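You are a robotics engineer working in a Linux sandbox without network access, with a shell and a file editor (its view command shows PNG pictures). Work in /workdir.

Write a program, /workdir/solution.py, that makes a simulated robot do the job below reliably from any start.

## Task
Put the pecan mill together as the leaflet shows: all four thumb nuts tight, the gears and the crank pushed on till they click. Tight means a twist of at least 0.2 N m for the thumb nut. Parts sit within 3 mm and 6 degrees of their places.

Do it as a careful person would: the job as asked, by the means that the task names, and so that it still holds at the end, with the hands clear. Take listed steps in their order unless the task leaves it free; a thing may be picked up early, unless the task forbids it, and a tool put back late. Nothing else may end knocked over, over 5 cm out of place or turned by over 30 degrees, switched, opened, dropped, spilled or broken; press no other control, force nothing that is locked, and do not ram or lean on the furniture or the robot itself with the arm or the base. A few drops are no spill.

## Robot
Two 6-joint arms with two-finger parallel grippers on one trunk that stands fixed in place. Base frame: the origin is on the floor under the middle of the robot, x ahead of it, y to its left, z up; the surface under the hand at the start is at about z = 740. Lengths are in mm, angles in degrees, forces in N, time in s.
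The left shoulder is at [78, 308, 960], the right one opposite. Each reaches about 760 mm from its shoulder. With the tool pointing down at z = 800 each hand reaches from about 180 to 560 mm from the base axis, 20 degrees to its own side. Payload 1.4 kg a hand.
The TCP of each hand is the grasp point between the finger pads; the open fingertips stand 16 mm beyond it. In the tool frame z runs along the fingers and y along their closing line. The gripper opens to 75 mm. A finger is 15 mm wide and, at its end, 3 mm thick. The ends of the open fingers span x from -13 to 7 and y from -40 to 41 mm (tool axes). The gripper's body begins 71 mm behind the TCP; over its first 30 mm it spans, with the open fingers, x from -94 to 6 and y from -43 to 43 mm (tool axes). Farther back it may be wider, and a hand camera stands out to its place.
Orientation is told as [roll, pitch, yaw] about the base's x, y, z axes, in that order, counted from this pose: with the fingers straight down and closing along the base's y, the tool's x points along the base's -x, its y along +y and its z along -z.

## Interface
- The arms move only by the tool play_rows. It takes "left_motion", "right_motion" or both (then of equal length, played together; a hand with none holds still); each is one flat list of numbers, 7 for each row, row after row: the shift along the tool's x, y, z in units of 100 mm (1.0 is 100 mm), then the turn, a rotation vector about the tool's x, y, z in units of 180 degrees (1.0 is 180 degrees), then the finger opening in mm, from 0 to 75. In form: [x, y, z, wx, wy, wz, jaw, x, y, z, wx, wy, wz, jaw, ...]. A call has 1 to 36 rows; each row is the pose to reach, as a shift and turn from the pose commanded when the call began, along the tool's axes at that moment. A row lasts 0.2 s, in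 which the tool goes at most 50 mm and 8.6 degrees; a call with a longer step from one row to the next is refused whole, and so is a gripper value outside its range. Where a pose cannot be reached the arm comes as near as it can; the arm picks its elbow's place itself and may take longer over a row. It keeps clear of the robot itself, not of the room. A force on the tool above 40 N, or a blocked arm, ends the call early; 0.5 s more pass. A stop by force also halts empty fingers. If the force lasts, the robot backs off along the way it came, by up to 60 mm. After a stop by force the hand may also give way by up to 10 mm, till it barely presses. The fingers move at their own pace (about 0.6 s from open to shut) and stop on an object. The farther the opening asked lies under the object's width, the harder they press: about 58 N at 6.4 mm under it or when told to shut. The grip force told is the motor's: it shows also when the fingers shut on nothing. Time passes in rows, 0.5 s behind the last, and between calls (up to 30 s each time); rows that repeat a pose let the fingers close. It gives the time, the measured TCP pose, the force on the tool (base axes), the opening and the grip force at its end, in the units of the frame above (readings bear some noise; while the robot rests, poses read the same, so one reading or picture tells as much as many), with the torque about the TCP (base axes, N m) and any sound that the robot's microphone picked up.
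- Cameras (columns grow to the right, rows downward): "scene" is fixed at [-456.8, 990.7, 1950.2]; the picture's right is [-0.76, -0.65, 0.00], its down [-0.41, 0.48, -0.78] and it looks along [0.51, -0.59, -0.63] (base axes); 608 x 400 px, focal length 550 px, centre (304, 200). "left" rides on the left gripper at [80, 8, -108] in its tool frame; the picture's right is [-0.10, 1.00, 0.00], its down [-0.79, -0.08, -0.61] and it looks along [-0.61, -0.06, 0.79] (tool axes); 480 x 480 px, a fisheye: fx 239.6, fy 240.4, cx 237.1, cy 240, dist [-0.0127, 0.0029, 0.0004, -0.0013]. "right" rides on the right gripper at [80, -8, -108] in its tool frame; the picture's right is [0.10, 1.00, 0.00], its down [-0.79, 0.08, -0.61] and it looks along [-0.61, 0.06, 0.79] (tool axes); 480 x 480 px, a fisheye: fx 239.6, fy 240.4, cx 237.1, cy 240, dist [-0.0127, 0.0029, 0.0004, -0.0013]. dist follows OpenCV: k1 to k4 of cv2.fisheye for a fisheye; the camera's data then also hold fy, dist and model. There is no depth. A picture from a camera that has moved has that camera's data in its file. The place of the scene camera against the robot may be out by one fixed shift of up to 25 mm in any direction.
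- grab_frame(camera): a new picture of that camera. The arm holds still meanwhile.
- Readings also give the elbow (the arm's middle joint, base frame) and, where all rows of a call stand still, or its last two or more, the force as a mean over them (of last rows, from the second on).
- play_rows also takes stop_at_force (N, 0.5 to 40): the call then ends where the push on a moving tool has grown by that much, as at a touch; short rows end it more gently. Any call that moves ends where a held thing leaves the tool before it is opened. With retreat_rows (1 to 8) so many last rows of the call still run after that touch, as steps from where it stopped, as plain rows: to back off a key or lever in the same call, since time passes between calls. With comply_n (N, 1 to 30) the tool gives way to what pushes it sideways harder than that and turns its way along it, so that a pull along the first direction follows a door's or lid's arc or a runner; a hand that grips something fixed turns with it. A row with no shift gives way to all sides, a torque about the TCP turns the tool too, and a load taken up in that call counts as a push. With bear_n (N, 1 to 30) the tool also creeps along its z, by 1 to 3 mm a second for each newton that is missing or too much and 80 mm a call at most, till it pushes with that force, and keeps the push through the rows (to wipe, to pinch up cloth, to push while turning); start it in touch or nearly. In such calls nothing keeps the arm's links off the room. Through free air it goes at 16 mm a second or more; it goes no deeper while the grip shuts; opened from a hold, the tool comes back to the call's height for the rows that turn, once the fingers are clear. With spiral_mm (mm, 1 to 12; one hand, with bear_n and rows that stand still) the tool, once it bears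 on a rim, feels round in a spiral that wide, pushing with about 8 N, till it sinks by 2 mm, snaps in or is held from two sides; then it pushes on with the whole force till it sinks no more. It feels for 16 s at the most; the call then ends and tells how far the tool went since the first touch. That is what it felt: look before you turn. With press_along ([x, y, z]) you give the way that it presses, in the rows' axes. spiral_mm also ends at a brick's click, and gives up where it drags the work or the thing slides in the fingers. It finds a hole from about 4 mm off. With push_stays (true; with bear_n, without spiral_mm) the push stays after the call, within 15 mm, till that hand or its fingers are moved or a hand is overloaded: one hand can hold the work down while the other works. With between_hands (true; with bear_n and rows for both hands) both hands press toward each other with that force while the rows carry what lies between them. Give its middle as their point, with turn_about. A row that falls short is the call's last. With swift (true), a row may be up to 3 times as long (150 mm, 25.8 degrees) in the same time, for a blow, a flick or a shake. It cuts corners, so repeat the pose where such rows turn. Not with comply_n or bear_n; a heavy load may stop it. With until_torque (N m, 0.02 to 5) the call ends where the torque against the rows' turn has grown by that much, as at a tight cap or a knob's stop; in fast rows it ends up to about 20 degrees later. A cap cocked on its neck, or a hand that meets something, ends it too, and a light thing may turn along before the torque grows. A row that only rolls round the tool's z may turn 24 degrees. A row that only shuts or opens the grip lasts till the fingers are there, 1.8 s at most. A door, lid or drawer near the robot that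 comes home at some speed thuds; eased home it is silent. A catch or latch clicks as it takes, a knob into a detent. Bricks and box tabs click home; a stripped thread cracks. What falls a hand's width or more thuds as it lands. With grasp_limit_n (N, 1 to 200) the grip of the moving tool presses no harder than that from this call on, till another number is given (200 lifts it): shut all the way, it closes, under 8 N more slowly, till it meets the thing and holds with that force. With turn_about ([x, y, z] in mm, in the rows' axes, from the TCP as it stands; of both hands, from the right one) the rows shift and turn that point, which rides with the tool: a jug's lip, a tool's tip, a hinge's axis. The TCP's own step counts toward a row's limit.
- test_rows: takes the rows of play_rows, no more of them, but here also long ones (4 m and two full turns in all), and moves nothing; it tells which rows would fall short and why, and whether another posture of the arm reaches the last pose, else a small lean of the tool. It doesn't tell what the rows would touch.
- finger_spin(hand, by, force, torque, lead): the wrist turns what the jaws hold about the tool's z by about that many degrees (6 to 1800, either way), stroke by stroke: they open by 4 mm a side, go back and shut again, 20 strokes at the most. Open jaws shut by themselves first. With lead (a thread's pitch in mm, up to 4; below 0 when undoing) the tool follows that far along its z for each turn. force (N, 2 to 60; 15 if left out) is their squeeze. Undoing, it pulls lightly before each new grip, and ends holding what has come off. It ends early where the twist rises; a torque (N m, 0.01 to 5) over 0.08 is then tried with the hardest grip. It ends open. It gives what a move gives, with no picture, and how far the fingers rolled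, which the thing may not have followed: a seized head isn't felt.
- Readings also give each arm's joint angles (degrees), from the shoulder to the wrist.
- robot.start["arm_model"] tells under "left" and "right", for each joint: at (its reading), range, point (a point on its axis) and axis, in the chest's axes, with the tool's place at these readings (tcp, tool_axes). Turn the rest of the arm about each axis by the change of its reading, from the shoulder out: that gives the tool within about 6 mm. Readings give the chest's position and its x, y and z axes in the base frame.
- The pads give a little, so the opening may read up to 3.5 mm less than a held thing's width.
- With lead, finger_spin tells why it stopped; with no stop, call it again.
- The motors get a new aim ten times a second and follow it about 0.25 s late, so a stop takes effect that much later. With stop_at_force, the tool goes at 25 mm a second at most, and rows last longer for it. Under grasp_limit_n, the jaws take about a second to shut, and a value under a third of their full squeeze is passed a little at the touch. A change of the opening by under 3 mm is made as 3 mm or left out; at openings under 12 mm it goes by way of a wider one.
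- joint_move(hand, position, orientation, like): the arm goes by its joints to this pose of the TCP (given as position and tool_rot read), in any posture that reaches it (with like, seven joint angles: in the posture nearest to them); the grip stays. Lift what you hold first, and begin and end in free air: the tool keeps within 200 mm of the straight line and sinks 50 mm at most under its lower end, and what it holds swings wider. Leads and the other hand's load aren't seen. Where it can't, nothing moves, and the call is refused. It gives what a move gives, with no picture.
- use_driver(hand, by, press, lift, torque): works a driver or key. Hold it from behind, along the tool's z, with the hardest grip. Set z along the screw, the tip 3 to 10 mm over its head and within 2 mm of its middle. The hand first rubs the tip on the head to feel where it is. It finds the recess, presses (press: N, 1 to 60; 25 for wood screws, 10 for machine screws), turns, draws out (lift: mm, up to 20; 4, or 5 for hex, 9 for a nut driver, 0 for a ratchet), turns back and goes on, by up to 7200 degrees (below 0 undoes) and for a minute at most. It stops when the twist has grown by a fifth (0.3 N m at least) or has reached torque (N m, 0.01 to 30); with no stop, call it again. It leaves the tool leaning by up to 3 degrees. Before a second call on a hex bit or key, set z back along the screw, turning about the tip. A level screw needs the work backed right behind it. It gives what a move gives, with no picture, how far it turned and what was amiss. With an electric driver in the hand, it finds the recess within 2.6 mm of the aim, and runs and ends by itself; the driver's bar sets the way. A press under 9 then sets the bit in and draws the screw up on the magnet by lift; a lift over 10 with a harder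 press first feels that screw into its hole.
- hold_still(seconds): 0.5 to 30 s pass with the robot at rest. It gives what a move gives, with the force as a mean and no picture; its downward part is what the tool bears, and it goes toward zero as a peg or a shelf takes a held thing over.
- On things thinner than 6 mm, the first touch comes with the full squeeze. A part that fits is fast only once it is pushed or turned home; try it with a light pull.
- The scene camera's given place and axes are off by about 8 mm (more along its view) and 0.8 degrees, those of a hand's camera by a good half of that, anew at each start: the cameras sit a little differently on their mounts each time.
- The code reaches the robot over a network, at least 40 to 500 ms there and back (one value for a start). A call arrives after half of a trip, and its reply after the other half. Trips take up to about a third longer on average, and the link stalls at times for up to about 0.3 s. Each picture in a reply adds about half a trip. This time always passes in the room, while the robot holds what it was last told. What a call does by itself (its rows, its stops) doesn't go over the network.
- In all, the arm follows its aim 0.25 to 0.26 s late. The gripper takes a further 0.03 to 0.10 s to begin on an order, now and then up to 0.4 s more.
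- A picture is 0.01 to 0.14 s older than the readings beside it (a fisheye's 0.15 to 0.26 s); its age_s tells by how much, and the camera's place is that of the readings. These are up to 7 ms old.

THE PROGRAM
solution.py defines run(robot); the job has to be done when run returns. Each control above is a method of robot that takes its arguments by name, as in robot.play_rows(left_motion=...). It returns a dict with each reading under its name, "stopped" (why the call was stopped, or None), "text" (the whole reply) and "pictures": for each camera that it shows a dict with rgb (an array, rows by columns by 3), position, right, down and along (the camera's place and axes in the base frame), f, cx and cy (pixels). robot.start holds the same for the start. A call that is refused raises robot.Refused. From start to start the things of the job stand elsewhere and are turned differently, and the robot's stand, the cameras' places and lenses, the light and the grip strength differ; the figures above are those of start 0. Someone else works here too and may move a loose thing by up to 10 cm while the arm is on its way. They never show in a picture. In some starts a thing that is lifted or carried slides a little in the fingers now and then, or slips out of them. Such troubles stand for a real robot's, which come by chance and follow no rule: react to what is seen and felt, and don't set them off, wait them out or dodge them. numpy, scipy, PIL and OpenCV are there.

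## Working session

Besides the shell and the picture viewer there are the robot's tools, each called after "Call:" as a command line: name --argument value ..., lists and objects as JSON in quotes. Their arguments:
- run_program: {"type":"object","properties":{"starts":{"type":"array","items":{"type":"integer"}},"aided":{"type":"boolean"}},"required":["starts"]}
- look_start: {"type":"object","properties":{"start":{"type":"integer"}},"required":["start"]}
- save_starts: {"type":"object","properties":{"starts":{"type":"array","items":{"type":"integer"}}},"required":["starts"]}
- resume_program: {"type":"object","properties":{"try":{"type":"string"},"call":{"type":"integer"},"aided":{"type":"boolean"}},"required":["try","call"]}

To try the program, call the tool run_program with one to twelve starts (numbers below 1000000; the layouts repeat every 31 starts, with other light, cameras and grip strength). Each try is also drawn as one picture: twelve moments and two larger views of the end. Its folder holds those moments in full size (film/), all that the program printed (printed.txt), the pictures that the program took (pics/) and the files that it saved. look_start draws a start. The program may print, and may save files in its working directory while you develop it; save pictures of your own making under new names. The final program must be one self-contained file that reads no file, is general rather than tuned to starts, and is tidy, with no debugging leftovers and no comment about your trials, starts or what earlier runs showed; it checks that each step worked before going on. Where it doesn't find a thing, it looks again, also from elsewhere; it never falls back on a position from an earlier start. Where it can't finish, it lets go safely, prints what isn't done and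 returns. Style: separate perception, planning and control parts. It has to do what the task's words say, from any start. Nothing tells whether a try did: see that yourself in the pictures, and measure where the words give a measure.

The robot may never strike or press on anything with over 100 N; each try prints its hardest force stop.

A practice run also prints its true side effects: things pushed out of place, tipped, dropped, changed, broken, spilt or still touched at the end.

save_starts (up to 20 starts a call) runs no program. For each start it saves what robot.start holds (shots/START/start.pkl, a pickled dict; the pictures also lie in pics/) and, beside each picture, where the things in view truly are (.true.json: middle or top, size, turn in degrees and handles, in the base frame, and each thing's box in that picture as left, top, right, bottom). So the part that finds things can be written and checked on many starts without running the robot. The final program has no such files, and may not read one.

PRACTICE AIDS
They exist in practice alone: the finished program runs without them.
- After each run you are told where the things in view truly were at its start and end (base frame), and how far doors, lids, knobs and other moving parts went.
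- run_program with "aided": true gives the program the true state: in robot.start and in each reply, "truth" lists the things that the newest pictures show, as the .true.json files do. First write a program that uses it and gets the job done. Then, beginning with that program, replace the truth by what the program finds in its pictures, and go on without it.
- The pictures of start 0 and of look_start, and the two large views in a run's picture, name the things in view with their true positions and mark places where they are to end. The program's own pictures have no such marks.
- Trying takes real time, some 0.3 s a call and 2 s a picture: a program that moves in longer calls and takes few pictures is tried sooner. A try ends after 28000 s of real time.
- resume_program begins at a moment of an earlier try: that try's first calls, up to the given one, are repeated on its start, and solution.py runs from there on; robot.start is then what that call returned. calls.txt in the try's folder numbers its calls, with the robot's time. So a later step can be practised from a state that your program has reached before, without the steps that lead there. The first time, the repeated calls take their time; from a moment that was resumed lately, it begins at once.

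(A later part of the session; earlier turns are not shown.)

```bash
cd /workdir; cat src/66_fitting.py src/44_sights.py
```

```text
# ---------------------------------------------------------------- control: work on the mill

DRAG_FORCE, DRAG_RADIUS = 9.0, 0.075  # the frame's friction on the bench (N), and how far from its middle that acts (m)


def grasp_mill(shop, hand, tool, jaw):
    """Shuts a hand on the mill at a pose in its axes. Gives the mill's place as that hand sees it."""
    shop.go(hand, shop.bench.mill @ tool @ shift(z=-50), jaw)
    planned = shop.bench.mill
    mill = shop.look_at_mill(hand, hand.look())
    if gap(planned, mill)[0] > 15:
        raise Trouble("the mill stands a little elsewhere")
    hand.glide(mill @ tool, pace=3)
    hand.grip(0)
    if hand.width < 0.6:
        raise Trouble("the fingers have missed the mill")
    return mill


def release_mill(hand, jaw):
    hand.relax()
    hand.grip(jaw)
    hand.withdraw()


def drag(shop, way):
    """Slides the frame along a way, or along as much of it as one grip allows."""
    bench = shop.bench
    arm, grip, count = plan_drag(shop.arms, way, bench.obstacles()[:1] + bench.things()[1:] + bench.clutter)
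    if not arm:
        arm, grip, count = plan_drag(shop.arms, way, bench.obstacles()[:1] + bench.things()[1:])
    if not arm:
        raise Trouble("no hand can move the mill")
    log("drag", arm.side, grip.width, count, len(way), "to", way[count - 1][:2, 3].round(), round(yaw_of(way[count - 1])))  #D
    hand = shop.call(arm)
    held = inv(upright(grasp_mill(shop, hand, grip.tool, grip.width + 18))) @ hand.tool
    places = [blend(a, b, share) for a, b in zip(way, way[1:count]) for share in (0.5, 1)]
    extra = np.zeros(3)
    try:
        for here, there in zip([way[0]] + places, places + places[-1:]):
            if here is not there:
                step, angle = (there - here)[:3, 3] / 1000, np.radians(wrap(yaw_of(there) - yaw_of(here)))
                rate = np.hypot(np.linalg.norm(step), DRAG_RADIUS * angle) + 1e-6
                force = DRAG_FORCE * step / rate
                torque = DRAG_FORCE * DRAG_RADIUS ** 2 * angle / rate + np.cross(-there[:3, :3] @ held[:3, 3] / 1000, force)[2]
            hand.lean(there @ held, force + np.r_[extra[:2], 4.0], (torque + extra[2]) * Z)
            miss = np.r_[(there @ held - hand.tool)[:2, 3], wrap(yaw_of(there) - yaw_of(hand.tool @ inv(held)))]
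            extra = np.clip(0.95 * extra + miss * (0.15, 0.15, 0.06), (-12, -12, -1.2), (12, 12, 1.2))
            log("  drag", miss, extra, hand.read("force"), hand.width, true_mill_now(shop))  #D
            if np.linalg.norm(miss[:2]) > 60:
                raise Trouble("the mill does not follow the hand")
    finally:
        bench.mill = upright(hand.tool @ inv(held))
        release_mill(hand, grip.width + 18)
    bench.mill = upright(shop.look_at_mill(hand, hand.look(), 8, 3))


def stand_mill(shop):
    """Stands the frame where the hands reach all its seats, and clears the room round it."""
    bench, goal = shop.bench, None
    for _ in range(12):
        if holder(shop):
            set_aside(shop, holder(shop), bench.mill, footprint((LANE, bench.mill)))
        shove = plan_shove(shop.arms, bench, goal)
        if not shove:
            raise Trouble("there is no place for the mill within reach")
        goal = shove.way[-1]
        log("shove", goal[:2, 3].round(), round(yaw_of(goal)), len(shove.way), [p.kind.name for p in shove.in_the_way])  #D
        for part in dict.fromkeys(shove.in_the_way + stranded(shop.arms, bench, goal)):
            if not move_aside(shop, part, goal, shove.kept_free) and part in shove.in_the_way:
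                bench.fixed.append(part)
        if any(part in bench.fixed for part in shove.in_the_way):
            goal = None
        elif sum(gap(bench.mill, goal)) > 0.1:
            drag(shop, shove.way)
        else:
            return
    raise Trouble("the mill does not come to its place")


def circle_about(hand, place, out, force, radius, twist, phase):
    """Feels round in a spiral with a held part, pressing lightly and twisting it to and fro."""
    across = unit(np.cross(out, (0.3, 0.5, 0.8)))
    shares = np.linspace(0, 1, 35)[1:]
    radii = np.sqrt(shares) * np.minimum(1, 17 * (1 - shares))
    places = [pose(place[:3, 3] + radius * r * turn(out, angle) @ across, turn(out, twist * r * np.sin(np.radians(1.7 * angle))) @ place[:3, :3])
              for r, angle in zip(radii, 1080 * shares + phase)]
    hand.follow(hand.arm.joints(np.array(places) @ hand.hold.grip.tool), -force * out)


def feel_in(hand, seat, mill, stop):
    """Lets a held part in along its way, feeling round wherever it catches. Gives how far it stays short."""
    goal, out, grip, misses = mill @ stop, mill[:3, :3] @ seat.out, hand.hold.grip.tool, 0

    def short():
        return out @ (hand.tool @ inv(grip) - goal)[:3, 3]

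    for _ in range(30):
        aim = max(short() - 8, -3)
        hand.glide(shift(*aim * out) @ goal @ grip, pace=2.5)
        left = short()
        log("  in", round(aim, 1), round(left, 1), (inv(mill) @ hand.tool @ inv(grip) - stop)[:3, 3])  #D
        if left > max(aim + 4, 2):
            if misses == (3 if left > 5 else 1):
                break
            circle_about(hand, shift(*left * out) @ goal, out, 1.5 + 0.7 * misses, 4 + 1.5 * misses, seat.twist, 110 * misses)
            log("  seek", misses, round(short(), 1))  #D
            misses = (misses + 1) * (short() > left - 3)
        elif aim == -3:
            break
    return short()


def take_aim(shop, hand):
    """Measures the held part and the mill in one picture, and gives the mill's place."""
    view = hand.look()
    if check_hold(hand, view):
        raise Trouble(f"the {hand.hold.kind.name} has slid in the fingers")
    return shop.look_at_mill(hand, view)


def insert(shop, hand, seat, stop):
    """Brings a held part to its stop. Gives the mill's place as the hand sees it."""
    hold, mill = hand.hold, shop.bench.mill
    log("insert", seat.kind.name, hand.name, "z", (mill @ stop @ hold.grip.tool)[:3, 2])  #D

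    def out_by(distance):
        return mill @ shift(*distance * seat.out) @ stop @ hold.grip.tool

    shop.go(shop.call(hand.arm), out_by(seat.lead + 12))
    for _ in range(3):
        for _ in range(2):
            mill = take_aim(shop, hand)
            hand.arrive(out_by(seat.lead), -10 * mill[:3, :3] @ seat.out)
        done = False
        try:
            done = feel_in(hand, seat, mill, stop) < 2
            if not done:
                seen = inv(take_aim(shop, hand)) @ hand.tool @ inv(hold.grip.tool)
                log("  seen short", (seen - stop)[:3, 3])  #D
                done = (seen - stop)[:3, 3] @ seat.out < 2.5
            if done:
                return mill
        finally:
            if not done and has_hold(hand, hold.grip.width):
                hand.glide(out_by(seat.lead + 8), pace=3)
    raise Trouble(f"the {seat.kind.name} does not go in")


def confirm(shop, hand, seat, stop):
    """Looks whether a part that has been let go sits at its stop."""
    view = hand.look()
    mill = shop.look_at_mill(hand, view)
    seen, match = sight_part(view, seat.kind, mill @ stop, shop.bench.things(seat), spread(2, 2, 3, 2, 2, 2))
    log("  confirm", seat.kind.name, round(match, 2), pose_step(inv(mill @ stop) @ seen), true_seat(shop, seat, stop))  #D


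def put_in(shop, seat):
    """Fetches a part, brings it into its seat and lets it go there."""
    hand, stop = fetch(shop, seat)
    shop.link.heard = ""
    mill = insert(shop, hand, seat, stop)
    if seat in PRESS_SEATS:
        press_home(shop, hand, mill[:3, :3] @ seat.out)
        stop = shift(*-3 * seat.out) @ stop
    if seat is BOX_START:
        stop = shift(z=-3) @ stop
        hand.glide(mill @ stop @ hand.hold.grip.tool, pace=1.5)
    let_go(hand)
    shop.bench.seated[seat] = stop
    hand.withdraw()
    confirm(shop, hand, seat, stop)


def slide_box_home(shop):
    """Takes the catch box by its knob and slides it all the way in."""
    bench = shop.bench
    part = Part(BOX, bench.mill @ bench.seated[BOX_START])
    costs = seat_costs(shop.arms, BOX_SEAT, bench.mill, bench.obstacles(BOX_START))
    if costs.min() == np.inf:
        raise Trouble("no hand reaches the catch box's knob")
    side, k = np.unravel_index(costs.argmin(), costs.shape)
    hand, grip = shop.call(shop.arms[side]), BOX.grips[k]
    pick = Pick(0, hand.arm, grip, part, part.place, grip.width + PICK_SLACK)
    log("knob", hand.name, (part.place @ grip.tool)[:3, 2], (part.place @ grip.tool)[:3, 1])  #D
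    close_in(shop, pick, bench_doubt(part.place, 3, 1, 2), -22 * bench.mill[:3, 1], BOX_START)
    try:
        mill = shop.look_at_mill(hand, hand.look())
        left = feel_in(hand, BOX_SEAT, mill, BOX_SEAT.place)
        bench.seated[BOX_START] = shift(y=-left) @ BOX_SEAT.place
    finally:
        let_go(hand)
        hand.withdraw()
    if left > 4:
        raise Trouble("the catch box does not slide home")
    del bench.seated[BOX_START]
    bench.seated[BOX_SEAT] = BOX_SEAT.place
    confirm(shop, hand, BOX_SEAT, BOX_SEAT.place)


def press_home(shop, hand, out):
    """Pushes a held gear or crank on till it clicks, while the other hand steadies the mill by its hopper."""
    def clicked():
        return "snap" in shop.link.heard or "click" in shop.link.heard

    if clicked():
        return
    bench, helper = shop.bench, shop.other(hand)
    hand.relax()
    hopper = Part(HOPPER, bench.mill @ bench.seated[HOPPER_SEAT])
    braces = picks([helper.arm], hopper, bench.obstacles(HOPPER_SEAT) + [shop.body(hand)])
    try:
        if braces:
            grasp_mill(shop, helper, inv(bench.mill) @ braces[0].place @ braces[0].grip.tool, braces[0].jaw)
            steady = helper.tool
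        home = shift(*-3 * out) @ hand.tool
        for force in range(8, 36 if braces else 18, 4):
            if braces and force % 8 == 0:
                helper.lean(steady, 0.45 * (force + 4) * out - 14 * Z)
            hand.lean(home, -force * out)
            log("  press", force, bool(braces), (hand.tool - home)[:3, 3], hand.read("force"), (helper.tool - steady)[:3, 3] if braces else "", shop.link.heard)  #D
            if clicked():
                return
        raise Trouble(f"the {hand.hold.kind.name} does not click")
    finally:
        hand.relax()
        if braces:
            release_mill(helper, braces[0].jaw)
            shop.park(helper)


NUT_PITCH, NUT_RISE, TIGHT = 1.1, 7.0, 0.3  # mm a turn; mm from the thread's start to the plate; N m
LIGHT_JAW = 23.5  # holds a nut lightly enough to slip on it when it is snug


class Strokes:
    """Clockwise strokes on a nut: back with open fingers, and forth with shut ones."""

    def __init__(self, hand, seat, mill, sweep):
        self.hand, self.axis, self.tools, self.at, self.turned = hand, mill @ seat.place, mill @ sweep.tools, sweep.entry, 0.0

    def make(self, first, last, jaw, pause=1):
        """Gives the twist at the stroke's end, or None if the fingers have slipped off."""
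        rise = max(0.0, NUT_RISE - NUT_PITCH * self.turned / 360)
        way = self.hand.arm.joints(shift(z=rise) @ self.tools)
        back = [self.at] * pause + list(np.linspace(self.at, first, abs(self.at - first) + 1, dtype=int))
        forth = [first] * pause + list(range(first + 1, last + 1)) + [last] * pause
        try:
            self.hand.follow(way[back + forth], jaw=[SWEEP_JAW] * len(back) + [jaw] * len(forth))
        except Stopped:
            self.at = int(abs(way - self.hand.joints).max(axis=1).argmin())
            return None
        self.at, self.turned = last, self.turned + (jaw < SWEEP_JAW) * (last - first) * SWEEP_STEP
        return self.hand.twist(self.axis)


def screw_down(shop, seat):
    """Runs a nut down its stud and tightens it."""
    bench = shop.bench
    sweep = plan_sweep(shop.arms, seat, bench.mill, bench.obstacles(seat))
    if not sweep.arm:
        raise Trouble("no hand can turn the thumb nut")
    hand, entry = shop.call(sweep.arm), sweep.tools[sweep.entry]
    log("screw", hand.name, len(sweep.tools), "tilt", round(np.degrees(np.arccos(-entry[2, 2]))))  #D
    shop.go(hand, bench.mill @ shift(z=SWEEP_HOVER) @ entry, SWEEP_JAW)
    mill = shop.look_at_mill(hand, hand.look())
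    hand.arrive(mill @ shift(z=NUT_RISE + 13) @ entry, -8 * Z)
    mill = shop.look_at_mill(hand, hand.look())
    hand.glide(mill @ shift(z=NUT_RISE) @ entry, pace=2.5)
    strokes, count = Strokes(hand, seat, mill, sweep), len(sweep.tools)
    long, short = (0, count - 1), (count // 2 - 1, count // 2 + 1)
    try:
        idle = {stretch_: strokes.make(*stretch_, SWEEP_JAW) or 0.0 for stretch_ in (short, long)}
        snug, firm = False, 0
        while firm < 2:
            if strokes.turned > 11 * 360:
                raise Trouble("the thumb nut does not come tight")
            twist = strokes.make(*short, 0, 3) if snug else strokes.make(*long, LIGHT_JAW)
            if snug and hand.width < 19:
                raise Trouble("the thumb nut is not between the fingers")
            rise = np.inf if twist is None else twist - idle[short if snug else long]
            log("  stroke", "hard" * int(snug), round(strokes.turned / 360, 1), round(rise, 2), "w", hand.width, pose_step(inv(hand.arm.tool(hand.goal)) @ hand.tool), shop.link.heard, true_nut(shop, seat) if snug else "")  #D
            firm, snug = firm + (snug and TIGHT < rise < np.inf), rise > 0.12
    finally:
        hand.relax()
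        hand.grip(SWEEP_JAW)
        hand.glide(mill @ sweep.tools[strokes.at], *(mill @ sweep.tools[np.linspace(strokes.at, sweep.entry, 6).round().astype(int)]),
                   mill @ shift(z=SWEEP_HOVER) @ entry, pace=8)
    bench.seated[seat] = seat.place
    confirm(shop, hand, seat, seat.place)
# ---------------------------------------------------------------- perception: taking stock, and close looks

def take_stock(views, wanted, bench, calibration, around=None):
    """Looks for so many parts of each kind, all over the bench or round a spot.

    Returns the finds, and the spots at which something nearly matched.
    """
    things = bench.things() + [(CHEST, np.eye(4))]
    window = () if around is None else (around[:2] - 220, around[:2] + 220)
    votes, found, doubtful = PaintVotes(views, [things[0], things[-1]], *window), [], []
    for kind, count in wanted.items():
        finds = find_parts(kind, count, votes, views, things, calibration)
        sure = [find for find in finds if find.score > 1]
        found, things = found + sure, things + [(kind.shape, find.place) for find in sure]
        doubtful += [find.place[:3, 3] for find in finds if find.score <= 1]
    return found, doubtful


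def settle(finds, calibration):
    """Calibrates the arms on found parts as well, and gives the places that follow."""
    marks = [Landmark(find.place, find.kind.lift) for find in finds]
    for mark, find in zip(marks, finds):
        for view, fit in find.sightings:
            if fit.score > 0.45:
                calibration.add(view, mark, fit)
    calibration.solve(3)
    return [mark.place for mark in marks]


def least_seen(views, bench, count, around=None):
    """The free spots within reach, or round a spot, that the pictures show the worst."""
    grid, things = bench_grid(CELL, TABLE + 10)[:, :, 0], bench.things() + [(CHEST, np.eye(4))]
    seen = 0.0
    for view in views:
        points = apply(inv(view.camera), grid)
        seen = seen + view.sample(view.project(points), np.uint8(sight_lines(view, things))) / np.linalg.norm(points, axis=-1) ** 4
    near = np.min([np.linalg.norm(CELLS - arm_base(side)[:2], axis=-1) for side in SIGNS], axis=0) < 750
    near &= around is None or np.linalg.norm(CELLS - around[:2], axis=-1) < 170
    taken = np.any([footprint(thing) for thing in things[:-1]], axis=0)
    free = near & (distance_transform_edt(~bench.top) < 120 / CELL) & (distance_transform_edt(~taken) > 12 / CELL)
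    seen = np.where(free & (bench.clutter[0][0].depth(grid.reshape(-1, 3) + 40 * Z).reshape(free.shape) > 0), seen, np.inf)
    for _ in range(count):
        spot = grid[np.unravel_index(seen.argmin(), seen.shape)]
        seen = np.where(np.linalg.norm(grid - spot, axis=-1) < 130, np.inf, seen)
        yield spot


def sight_part(view, kind, place, things, doubt):
    """Where a part is, near a place, by one picture from close by; and how well it matches: above 1 is a match."""
    screens = screens_for(view, near_things(things, place[:3, 3]))
    fit = search_shape(view, kind.shape, inv(view.camera) @ place, doubt, screens, 24)
    score = (fit.score + 0.3 * paint_match(view, kind.shape, fit.place, screens)) / kind.pass_mark
    note(view, f"{kind.name} {score:.2f} {fit.count}", (kind.shape, fit.place, screens))  #D
    return view.camera @ fit.place, score


def sight_held(view, kind, tool, usual):
    """The hand's pose in the axes of the part that it holds, its match, and whether the part has slid in the fingers."""
    guess, carry, screens = inv(tool @ view.arm.mount), adjoint(tool), [view.hand]
    reaches = (4, 3, 2) if kind.shape.radius < 30 else (10, 6, 3, 2)
    best = kept = fit_shape(view, kind.shape, guess, carry @ spread(2, 0.4, 2, 1.5, 4, 1.5) @ carry.T, screens, reaches)
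    for angle in (0, 12, -12, 24, -24, 36, -36) if kept.score < 0.85 * usual else ():
        turned = inv(view.arm.mount) @ spin(Y, angle) @ inv(tool)
        slid = search_shape(view, kind.shape, turned, carry @ spread(6, 0.6, 6, 2, 6, 2) @ carry.T, screens, 20)
        best = max(best, slid._replace(score=slid.score - 0.08 - abs(angle) / 600), key=lambda fit: fit.score)
    return inv(view.arm.mount @ best.place), best.score, best is not kept


FRAME_WITH_HOPPER = Shape(frame_pieces() + [piece.moved(shift(z=TOP)) for piece in hopper_pieces()], 4.0)


def sight_mill(view, bench, calibration, held=(), sideways=3.0, yaw=1.0):
    """Where the mill stands by one picture from close by, and how well it matches."""
    shape = FRAME_WITH_HOPPER if HOPPER_SEAT in bench.seated else FRAME
    screens = screens_for(view, near_things(bench.things(HOPPER_SEAT)[1:], bench.mill[:3, 3]) + list(held))
    guess, doubt = inv(view.camera) @ bench.mill, calibration.doubt(view, bench.mill) + bench_doubt(bench.mill, sideways, 0.5, yaw)
    fit = fit_shape(view, shape, guess, doubt, screens, (8, 5, 3, 2, 2))
    for angle in (0, -4 * yaw, 4 * yaw):
        if fit.score < 0.55:
            start = likely_shifts(view, shape, guess @ spin(Z, angle), screens, 36, 1)[0][0]
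            fit = max(fit, fit_shape(view, shape, guess, 4 * doubt, screens, (10, 6, 3, 2, 2), start), key=lambda f: f.score)
    note(view, f"mill {fit.score:.2f} {fit.count}", (shape, fit.place, screens), *[(s, inv(view.camera) @ p, [view.hand]) for s, p in held])  #D
    return view.camera @ fit.place, fit.score
```

```bash
cd /workdir; cat src/45_kit.py src/48_bench.py src/50_planning.py
```

```text
# ---------------------------------------------------------------- planning: how parts are held and where they go

Grip = namedtuple("Grip", "tool width cost")
Rest = namedtuple("Rest", "place period")  # a part's place over a spot of the bench, and the turn that leaves it alike
SPINS = np.array([spin(Z, a) for a in range(0, 360, 15)])
FINGER_PADS = ((-3, 0, 0), (-1, 0, 8))


def carried(poses, balls):
    """The balls at each of the poses."""
    centres = balls[:, :3] @ poses[..., :3, :3].swapaxes(-1, -2) + poses[..., None, :3, 3]
    return np.concatenate([centres, np.broadcast_to(balls[:, 3:], centres.shape[:-1] + (1,))], axis=-1)


def pinches(spot, closing, width, pads=FINGER_PADS, cost=0.0, either_way=False):
    """Grips with the pads on a spot of a part, closing along an axis, the fingers coming from all round it."""
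    y = unit(closing)
    x = unit(np.cross(y, Z if abs(y[2]) < 0.9 else X))
    base = pose(spot, np.c_[x, y, np.cross(x, y)])
    return [Grip(base @ spin(Z, flip) @ spin(Y, angle) @ shift(*np.negative(pad)), width, cost + pad[2] / 16)
            for flip in ((0, 180) if either_way else (0,)) for angle in range(0, 360, 10) for pad in pads]


class Kind:
    """A kind of part: its shape, the turns that leave it alike, the ways that it can lie, and the grips that it allows."""

    def __init__(self, name, pieces, turns, rests, grips, pass_mark, weight, pitch=2.0, lift=0.3, skew_limit=12):
        self.name, self.shape, self.turns, self.rests = name, Shape(pieces, pitch), np.array(turns), rests
        self.pass_mark, self.weight, self.lift, self.skew_limit = pass_mark, weight, lift, skew_limit
        skin = Shape(pieces, 7.0).outline(1e4 * unit((1, 2, 3)))[0]
        self.balls = np.c_[skin, np.full(len(skin), 1.5)]
        self.grips = [g for g in grips if self._clears(carried(g.tool, hand_balls(g.width + 6)))]
        lying = carried(rests[0].place @ np.array([g.tool for g in self.grips]), hand_balls(40))
        self.handy = (lying[..., 2] - lying[..., 3]).min(axis=1) > 1.5  # the grips that the bench top leaves room for

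    def _clears(self, balls):
        return np.min(self.shape.depth(balls[:, :3]) - balls[:, 3]) > 0.3


@lru_cache(maxsize=None)
def hand_balls(jaw):
    """Balls (x, y, z, radius; tool axes) that fill the fingers, the gripper's body and its camera."""
    balls = []
    sections = np.array(FINGER[::-1])
    for z in (14, 11, 7, 3, -1, -5, -10, -15, -21, -28, -36, -46, -58):
        back, front, thick = [np.interp(z, sections[:, 0], sections[:, k]) for k in (1, 2, 3)]
        for x in np.linspace(back + thick / 2, front - thick / 2, 5):
            balls += [(x, side * (jaw + thick) / 2, z, thick / 2) for side in SIGNS]
    balls += [(x, y, -82, 17) for x in (-82, -56, -30, -5) for y in (-32, -11, 11, 32)]
    balls += [(-44, 0, z, 38) for z in (-110, -135, -166)] + [(x, 0, -110, 13) for x in (5, 20, 35, 50, 65)]
    return np.array(balls + [(80, y, -108, 22) for y in (-8, 8)])


def bearing_kind(paint, height, notched_on_top):
    grips = [g for x, cost in ((0, 0), (-8, 0.3), (8, 0.3), (-32, 2), (32, 2))
             for g in pinches((x, 0, height - 7), Y, 10, ((-3, 0, 8),), cost)]
    grips += [g for x in (-32, 32) for g in pinches((x, 0, height / 2), Z, height, ((0, 0, 12),), 2, True)]
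    rests = [Rest(shift(), 180), Rest(shift(y=height / 2, z=5) @ LEVEL, 360)]
    return Kind(f"{paint} bearing", bearing_pieces(paint, height, notched_on_top), SPINS[::12], rests, grips, 0.76, 0.2,
                lift=3, skew_limit=48)


def roller_kind(name, paint, crank_end):
    ends = [Grip(pose((dx, 0, 24), np.diag([-1, 1, -1])) @ spin(Z, flip), 65, 0) for flip in (0, 180) for dx in (-3, 0, 3)]
    return Kind(name, roller_pieces(paint, crank_end), [spin(Y, a) for a in range(0, 360, 6)],
                [Rest(shift(z=z), 360) for z in (29, 18)], ends + pinches((0, 0, 0), X, 36, ((-3, 0, 2),), 1), 0.63, 3.0, lift=4)


def hopper_kind():
    wall = pinches((0, -35.5, 48), (0, 0.984, 0.179), 3.2, ((-3, 0, 2),), either_way=True)
    grips = wall + [g._replace(tool=spin(Z, 90) @ g.tool) for g in wall]
    return Kind("hopper", hopper_pieces(), SPINS[::12], [Rest(shift(), 180)], grips, 0.7, 3.4, pitch=3)


def box_kind():
    grips = [g for i in SIGNS for g in pinches((i * 33.9, -22, 32), X, 3.2, ((-3, 0, 3),), either_way=True)]
    grips += [g for i in SIGNS for g in pinches((i * 19, -39.4, 32), Y, 3.2, ((-3, 0, 3),), 0.5, either_way=True)]
    grips += [g for a in range(0, 360, 20) for g in pinches((0, -54.5, 21), turn(Y, a) @ X, 15, ((-1, 0, 9),), 1)]
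    return Kind("catch box", box_pieces(), SPINS[:1], [Rest(shift(), 360)], grips, 0.64, 0.8, pitch=3)


def head_on(grip):
    """True for a grip on a hub that can push hard along the hub's axis."""
    return grip.tool[2, 2] < -0.86 and np.hypot(*grip.tool[:2, 3]) < 12


def gear_kind(paint, weight):
    grips = [g for g in pinches((0, 0, 16), Y, 20, ((-1, 0, 9), (0, 0, 11), (0, 0, 13))) if head_on(g)]
    return Kind(f"{paint} gear", gear_pieces(paint), SPINS, [Rest(shift(), 0)], grips, 0.72, weight)


def crank_kind():
    rests = [Rest(shift(y=30, z=10.6) @ spin(Y, 90 * i) @ shift(z=-20), 360) for i in SIGNS] + [Rest(shift(y=30), 360)]
    grips = pinches((0, -59, 32), Y, 20, ((-3, 0, 6), (-3, 0, 9)), 1, either_way=True)
    grips += [g for a in (0, 45, 90, 135) for g in pinches((0, 0, 12), turn(Z, a) @ Y, 21, ((0, 0, 10),), either_way=True)]
    return Kind("crank", crank_pieces(), SPINS[:1], rests, grips, 0.76, 0.8)


def frame_kind():
    webs = [g for i in SIGNS for y in (-15, 0, 15) for z in (122, 137)
            for g in pinches((47 * i, y, z), X, 6, ((-3, 0, 0),), (abs(y) + z - 122) / 30, True)]
    walls = [g for x, y in STUDS for g in pinches((x, y, 135), Y, 18, ((-3, 0, 0),), 1.5, True)]
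    return Kind("mill frame", frame_pieces(), SPINS[:1], [Rest(shift(), 360)], webs + walls, 0.5, 25.0, pitch=4)


def knobbed_kind(name, pieces, height, width):
    grips = [g for a in (0, 30, 60) for g in pinches((0, 0, height), turn(Z, a) @ Y, width)]
    return Kind(name, pieces, SPINS[::6], [Rest(shift(), 90)], grips, 0.76, 0.3)


MILL, BOX, HOPPER, CRANK = frame_kind(), box_kind(), hopper_kind(), crank_kind()
WHITE, BLUE = bearing_kind("white", 25, True), bearing_kind("blue", 34.5, False)
BLACK_ROLLER, SILVER_ROLLER = roller_kind("black roller", "black", False), roller_kind("silver roller", "silver", True)
ROLLERS = BLACK_ROLLER, SILVER_ROLLER
BLACK_GEAR, BRASS_GEAR = gear_kind("black", 0.3), gear_kind("brass", 1.0)
GUARD, LID = knobbed_kind("finger guard", guard_pieces(), 37, 13.6), knobbed_kind("hopper lid", lid_pieces(), 31, 24)
NUT = Kind("thumb nut", nut_pieces(), SPINS, [Rest(shift(), 0)], pinches((0, 0, 11), Y, 26, ((0, 0, 7), (0, 0, 10))), 0.97, 0.1)
KIT = {BLUE: 2, BRASS_GEAR: 1, BLACK_GEAR: 1, HOPPER: 1, LID: 1, BLACK_ROLLER: 1, SILVER_ROLLER: 1, CRANK: 1, GUARD: 1, NUT: 4,
       BOX: 1, WHITE: 2}  # those that are easiest to tell come first


class Seat:
    """A part's place in the mill's axes, the way that it comes from (up to where it is free), how far short of its
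    place it stops before it is screwed or pressed home, and the grips that serve."""

    def __init__(self, kind, place, lead, short=0.0, serves=lambda grip: True):
        self.kind, self.place, self.out, self.lead = kind, place, unit(lead), np.linalg.norm(lead) - short
        self.serves, self.serving = serves, np.array([serves(grip) for grip in kind.grips])
        self.twist = 9.0 if kind in (BLACK_GEAR, BRASS_GEAR) else 1.5  # degrees, to and fro, where it catches
        self.stops = shift(*short * self.out) @ place @ (SPINS if kind is CRANK else kind.turns)


BOX_START = Seat(BOX, shift(0, -71, FLOOR + 3), -47 * Y)
BOX_SEAT = Seat(BOX, shift(0, -23, FLOOR), -58 * Y, serves=lambda grip: grip.width == 15)
WHITE_SEATS = [Seat(WHITE, shift(0, y, SILL), 68 * Z) for y in (SLOT_Y, -SLOT_Y)]
ROLLER_SEATS = [Seat(kind, shift(x, 0, AXLE_Z), 45 * Z) for kind, x in zip(ROLLERS, (-AXLE_X, AXLE_X))]
BLUE_SEATS = [Seat(BLUE, shift(0, y, AXLE_Z), 43 * Z) for y in (SLOT_Y, -SLOT_Y)]
HOPPER_SEAT = Seat(HOPPER, shift(z=TOP), 28 * Z)
NUT_SEATS = [Seat(NUT, shift(x, y, TOP + PLATE + 1), 24 * Z, 7) for x, y in STUDS]
PRESS_SEATS = [Seat(BLACK_GEAR, shift(-AXLE_X, -55, AXLE_Z) @ LEVEL, -26 * Y, 3),
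               Seat(BRASS_GEAR, shift(AXLE_X, -55, AXLE_Z) @ LEVEL, -43 * Y, 3),
               Seat(CRANK, shift(AXLE_X, -75, AXLE_Z) @ LEVEL, -24 * Y, 3, head_on)]
GUARD_SEAT = Seat(GUARD, shift(z=157), 61 * Z)
LID_SEAT = Seat(LID, shift(z=202), 20 * Z)
LEAFLET = [BOX_SEAT, *WHITE_SEATS, *ROLLER_SEATS, *BLUE_SEATS, HOPPER_SEAT, *NUT_SEATS, *PRESS_SEATS, GUARD_SEAT, LID_SEAT]
# ---------------------------------------------------------------- planning: what is known of the bench

CELLS = bench_grid(CELL)[:, :, 0, :2]


def cell_of(points):
    index = np.round((points[..., :2] - CELLS[0, 0]) / CELL).astype(int)
    return tuple(np.clip(index[..., k], 0, CELLS.shape[k] - 1) for k in (0, 1))


def footprint(*things):
    """The cells within the convex outline of shapes at their places."""
    rows, columns = cell_of(np.vstack([apply(place, shape.corners) for shape, place in things]))
    return cv2.fillConvexPoly(np.zeros(CELLS.shape[:2], np.uint8), cv2.convexHull(np.int32(np.c_[columns, rows])), 1) > 0


def opened(cells, size):
    return cv2.morphologyEx(np.uint8(cells), cv2.MORPH_OPEN, np.ones((size, size))) > 0


class Clutter:
    """Whatever else stands on the bench, as an obstacle. Wide things are taken to rise away from the robot."""

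    def __init__(self, covered):
        height = np.float32(opened(covered, 9))[::2, ::2]
        for row in range(1, len(height)):
            height[row] *= min(1, row) * np.minimum(height[row - 1] + 4 * CELL, 270)
        levels = np.arange(1, 330, 2 * CELL)
        self.distance = np.float16(2 * CELL * distance_transform_edt(height[..., None] < levels) - CELL)
        self.corners = np.array([[*CELLS[0, 0], TABLE], [*CELLS[-1, -1], TABLE + 270]])

    def depth(self, points):
        rows, columns = cell_of(points)
        levels = np.clip(np.round((points[:, 2] - TABLE) / (2 * CELL)).astype(int), 0, self.distance.shape[2] - 1)
        return self.distance[rows // 2, columns // 2, levels]


class Part:
    def __init__(self, kind, place):
        self.kind, self.place = kind, place


class Bench:
    """The mill's place, the places of its seated parts in its axes, the loose parts, and what else takes up room."""

    def __init__(self, mill):
        self.mill, self.seated, self.loose, self.cradles, self.fixed = mill, {}, [], [], []
        self.covered, self.top, self.clutter = np.zeros(CELLS.shape[:2], bool), np.zeros(CELLS.shape[:2], bool), []

    def add(self, kind, place):
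        self.loose.append(Part(kind, place))
        if kind in ROLLERS and place[2, 3] > TABLE + 23.5:
            self.cradles.append((CRADLE, flat_pose(*place[:2, 3], heading(place[:3, 1]) - 90, place[2, 3])))

    def lacking(self, *held):
        """How many parts of each kind are not accounted for."""
        known = [thing.kind for thing in [*self.loose, *self.seated, *held]]
        return {kind: count - known.count(kind) for kind, count in KIT.items() if count > known.count(kind)}

    def things(self, *without):
        """Shapes with their places, but for some loose parts or seats."""
        return ([(FRAME, self.mill)] + self.cradles
                + [(seat.kind.shape, self.mill @ place) for seat, place in self.seated.items() if seat not in without]
                + [(part.kind.shape, part.place) for part in self.loose if part not in without])

    def obstacles(self, *without):
        return [(ROBOT, np.eye(4))] + self.things(*without)

    def chart(self, bare):
        """Takes note of the cells that do not look bare. Between and behind the known things there surely is bench."""
        things = self.things()
        self.top |= footprint(*things, *[(shape, shift(150, 100 * i) @ place) for shape, place in things for i in SIGNS])
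        self.covered = opened(~bare, 2)
        self.clutter = [(Clutter(self.covered & ~footprint(*things)), np.eye(4))]

    def room(self, without=(), kept_free=False):
        """For each cell the distance to the nearest thing; the bench is taken to end just beyond its sure part."""
        taken = self.covered | kept_free | (distance_transform_edt(~self.top) > 12 / CELL)
        for thing in self.things(*without):
            taken |= footprint(thing)
        return CELL * distance_transform_edt(~taken)
# ---------------------------------------------------------------- planning: clearances, grips and routes

ROBOT = Shape([Piece(p.corners) for p in [box((-90, 155), (-440, 440), (825, 895)), box((-80, 70), (-75, 75), (890, 1700))]
               + [barrel(68, (890, 1030), arm_base(side)[:2]) for side in SIGNS]])


class Balls:
    """Balls as an obstacle."""

    def __init__(self, balls):
        self.balls = balls
        self.corners = np.vstack([balls[:, :3] - balls[:, 3:], balls[:, :3] + balls[:, 3:]])

    def depth(self, points):
        return (cdist(points, self.balls[:, :3]) - self.balls[:, 3]).min(axis=1)


def arm_balls(side, joints):
    """Balls along the forearm and the wrist."""
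    shares = np.array([[0, 1, 0, 0], [0, 0.75, 0.25, 0], [0, 0.5, 0.5, 0], [0, 0.25, 0.75, 0], [0, 0, 1, 0], [0, 0, 0.5, 0.5]])
    centres = shares @ chain(side, joints)[0]
    return np.concatenate([centres, np.full(centres.shape[:-1] + (1,), 52.0)], axis=-1)


def clearance(balls, obstacles, enough=30.0, floor=TABLE):
    """For each set of balls its least distance from the bench top and the obstacles (shapes with their places)."""
    least = np.minimum(enough, (balls[..., 2] - balls[..., 3]).min(axis=-1) - floor)
    low, high = (balls[..., :3] - balls[..., 3:]).min(axis=1) - enough, (balls[..., :3] + balls[..., 3:]).max(axis=1) + enough
    for shape, place in obstacles:
        corners = apply(place, shape.corners)
        sets = np.flatnonzero((least > -3) & np.all((low < corners.max(0)) & (high > corners.min(0)), axis=1))
        if len(sets):
            local, radii = apply(inv(place), balls[sets, :, :3]), balls[sets, :, 3]
            room = np.maximum(shape.corners.min(0) - local, local - shape.corners.max(0)).max(axis=-1) - radii
            near = room < least[sets, None]
            room[near] = np.maximum(room[near], shape.depth(local[near]) - radii[near])
            least[sets] = np.minimum(least[sets], room.min(axis=-1))
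    return least


def strain(arm, ways, jaw, obstacles, least=1.0):
    """How awkward each way (a row of tool poses) is for an arm: infinite where it cannot be gone."""
    joints = arm.joints(ways)
    room = leeway(joints).min(axis=-1) - np.where(np.ptp(joints, axis=-2).max(axis=-1) > 70, 99, 0)
    free = np.where(room > 1.5 + least, 30.0, -99.0)
    for k in range(ways.shape[1]):
        left = np.flatnonzero(free > least)
        for some in np.array_split(left, len(left) // 200 + 1) if len(left) else ():
            balls = np.concatenate([carried(ways[some, k], hand_balls(jaw)), arm_balls(arm.side, joints[some, k])], axis=1)
            free[some] = np.minimum(free[some], clearance(balls, obstacles))
    return np.where(free > least, 8 / np.maximum(room, 1) + 4 / np.maximum(free - least + 1.5, 1), np.inf)


def shifted(tools, steps):
    """Each tool pose moved by each of the steps (base axes)."""
    return np.array([shift(*step) for step in steps]) @ tools[:, None]


def backed(tools, distances):
    """Each tool pose drawn back along its fingers by each of the distances."""
    return tools[:, None] @ np.array([shift(z=-d) for d in distances])


def route(arm, start, goal, balls, obstacles):
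    """Joint waypoints from start to goal that keep a hand's balls clear, or None."""
    def room(joints):
        tools = arm.tool(joints)
        return clearance(np.concatenate([carried(tools, balls), arm_balls(arm.side, joints)], axis=1), obstacles)

    def passable(way, wanted):
        steps = np.vstack([np.linspace(a, b, int(abs(b - a).max() / 2) + 2) for a, b in zip(way, way[1:])])
        needs = np.min([end + 1.5 * abs(steps - joints).max(axis=1) - 2 for end, joints in zip(ends, (start, goal))], axis=0)
        return np.all(room(steps) >= np.minimum(needs, wanted))

    ends = room(np.array([start, goal]))
    lift = np.array([0, -1.0, 0, 0, 0, 0])
    ways = [[start, start + a * lift, goal + b * lift, goal] for a in (0, 8, 18, 32) for b in (0, 8, 18, 32)]
    chance = np.random.default_rng(0)
    for _ in range(120):
        detours = [end + 15 * lift + chance.normal(0, 14, 6) for end in (start, goal)]
        ways.append([start, *np.clip(detours, LIMITS[:, 0] + 3, LIMITS[:, 1] - 3), goal])
    ways = [way for way in ways if min(leeway(way[1]), leeway(way[2])) >= min(2, leeway(start), leeway(goal))]
    ways.sort(key=lambda way: np.linalg.norm(np.diff(way, axis=0), axis=1).sum())
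    for wanted in (25, 12):
        for way in ways:
            if passable(way, wanted):
                return [b for a, b in zip(way, way[1:]) if abs(b - a).max() > 0] or [goal]
    return None


SURVEY = np.array([[-28, 11, 99, 71, 90, -28], [-21, 40, 57, 71, 89, 59], [14, 38, 60, 67, 91, -76],
                   [42, 32, 68, 68, 91, -28], [26, 39, 58, 68, 89, 66], [21, 7, 103, 70, 90, 21]], float)
PARK = np.array([-45, 0, 105, 70, 90, -15], float)
OVERHEAD = 955.0


def lookouts(arm, target, distances, lowest=OVERHEAD):
    """Joint positions at which a hand's camera sees a spot clear of the fingers."""
    sight = np.array([-0.31, 0, 0.95])
    tools = np.array([pose(target, turn(Z, yaw) @ turn(Y, 180 + pitch) @ turn(X, roll)) @ shift(*-far * sight - arm.mount[:3, 3])
                      for yaw in range(0, 360, 20) for pitch in (-50, -35, -20, -5, 10) for roll in (-30, -15, 0, 15, 30)
                      for far in distances])
    joints = arm.joints(tools)
    balls = np.concatenate([carried(tools, hand_balls(75)), arm_balls(arm.side, joints)], axis=1)
    return joints[(leeway(joints) > 6) & ((balls[..., 2] - balls[..., 3]).min(axis=1) > lowest - 18)]


def spread_out(choices, taken, count):
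    """So many of the choices, each as unlike the taken ones as can be."""
    taken = list(taken)
    for _ in range(count if len(choices) else 0):
        taken.append(choices[np.linalg.norm(choices[:, None] - np.array(taken), axis=2).min(axis=1).argmax()])
        yield taken[-1]
```

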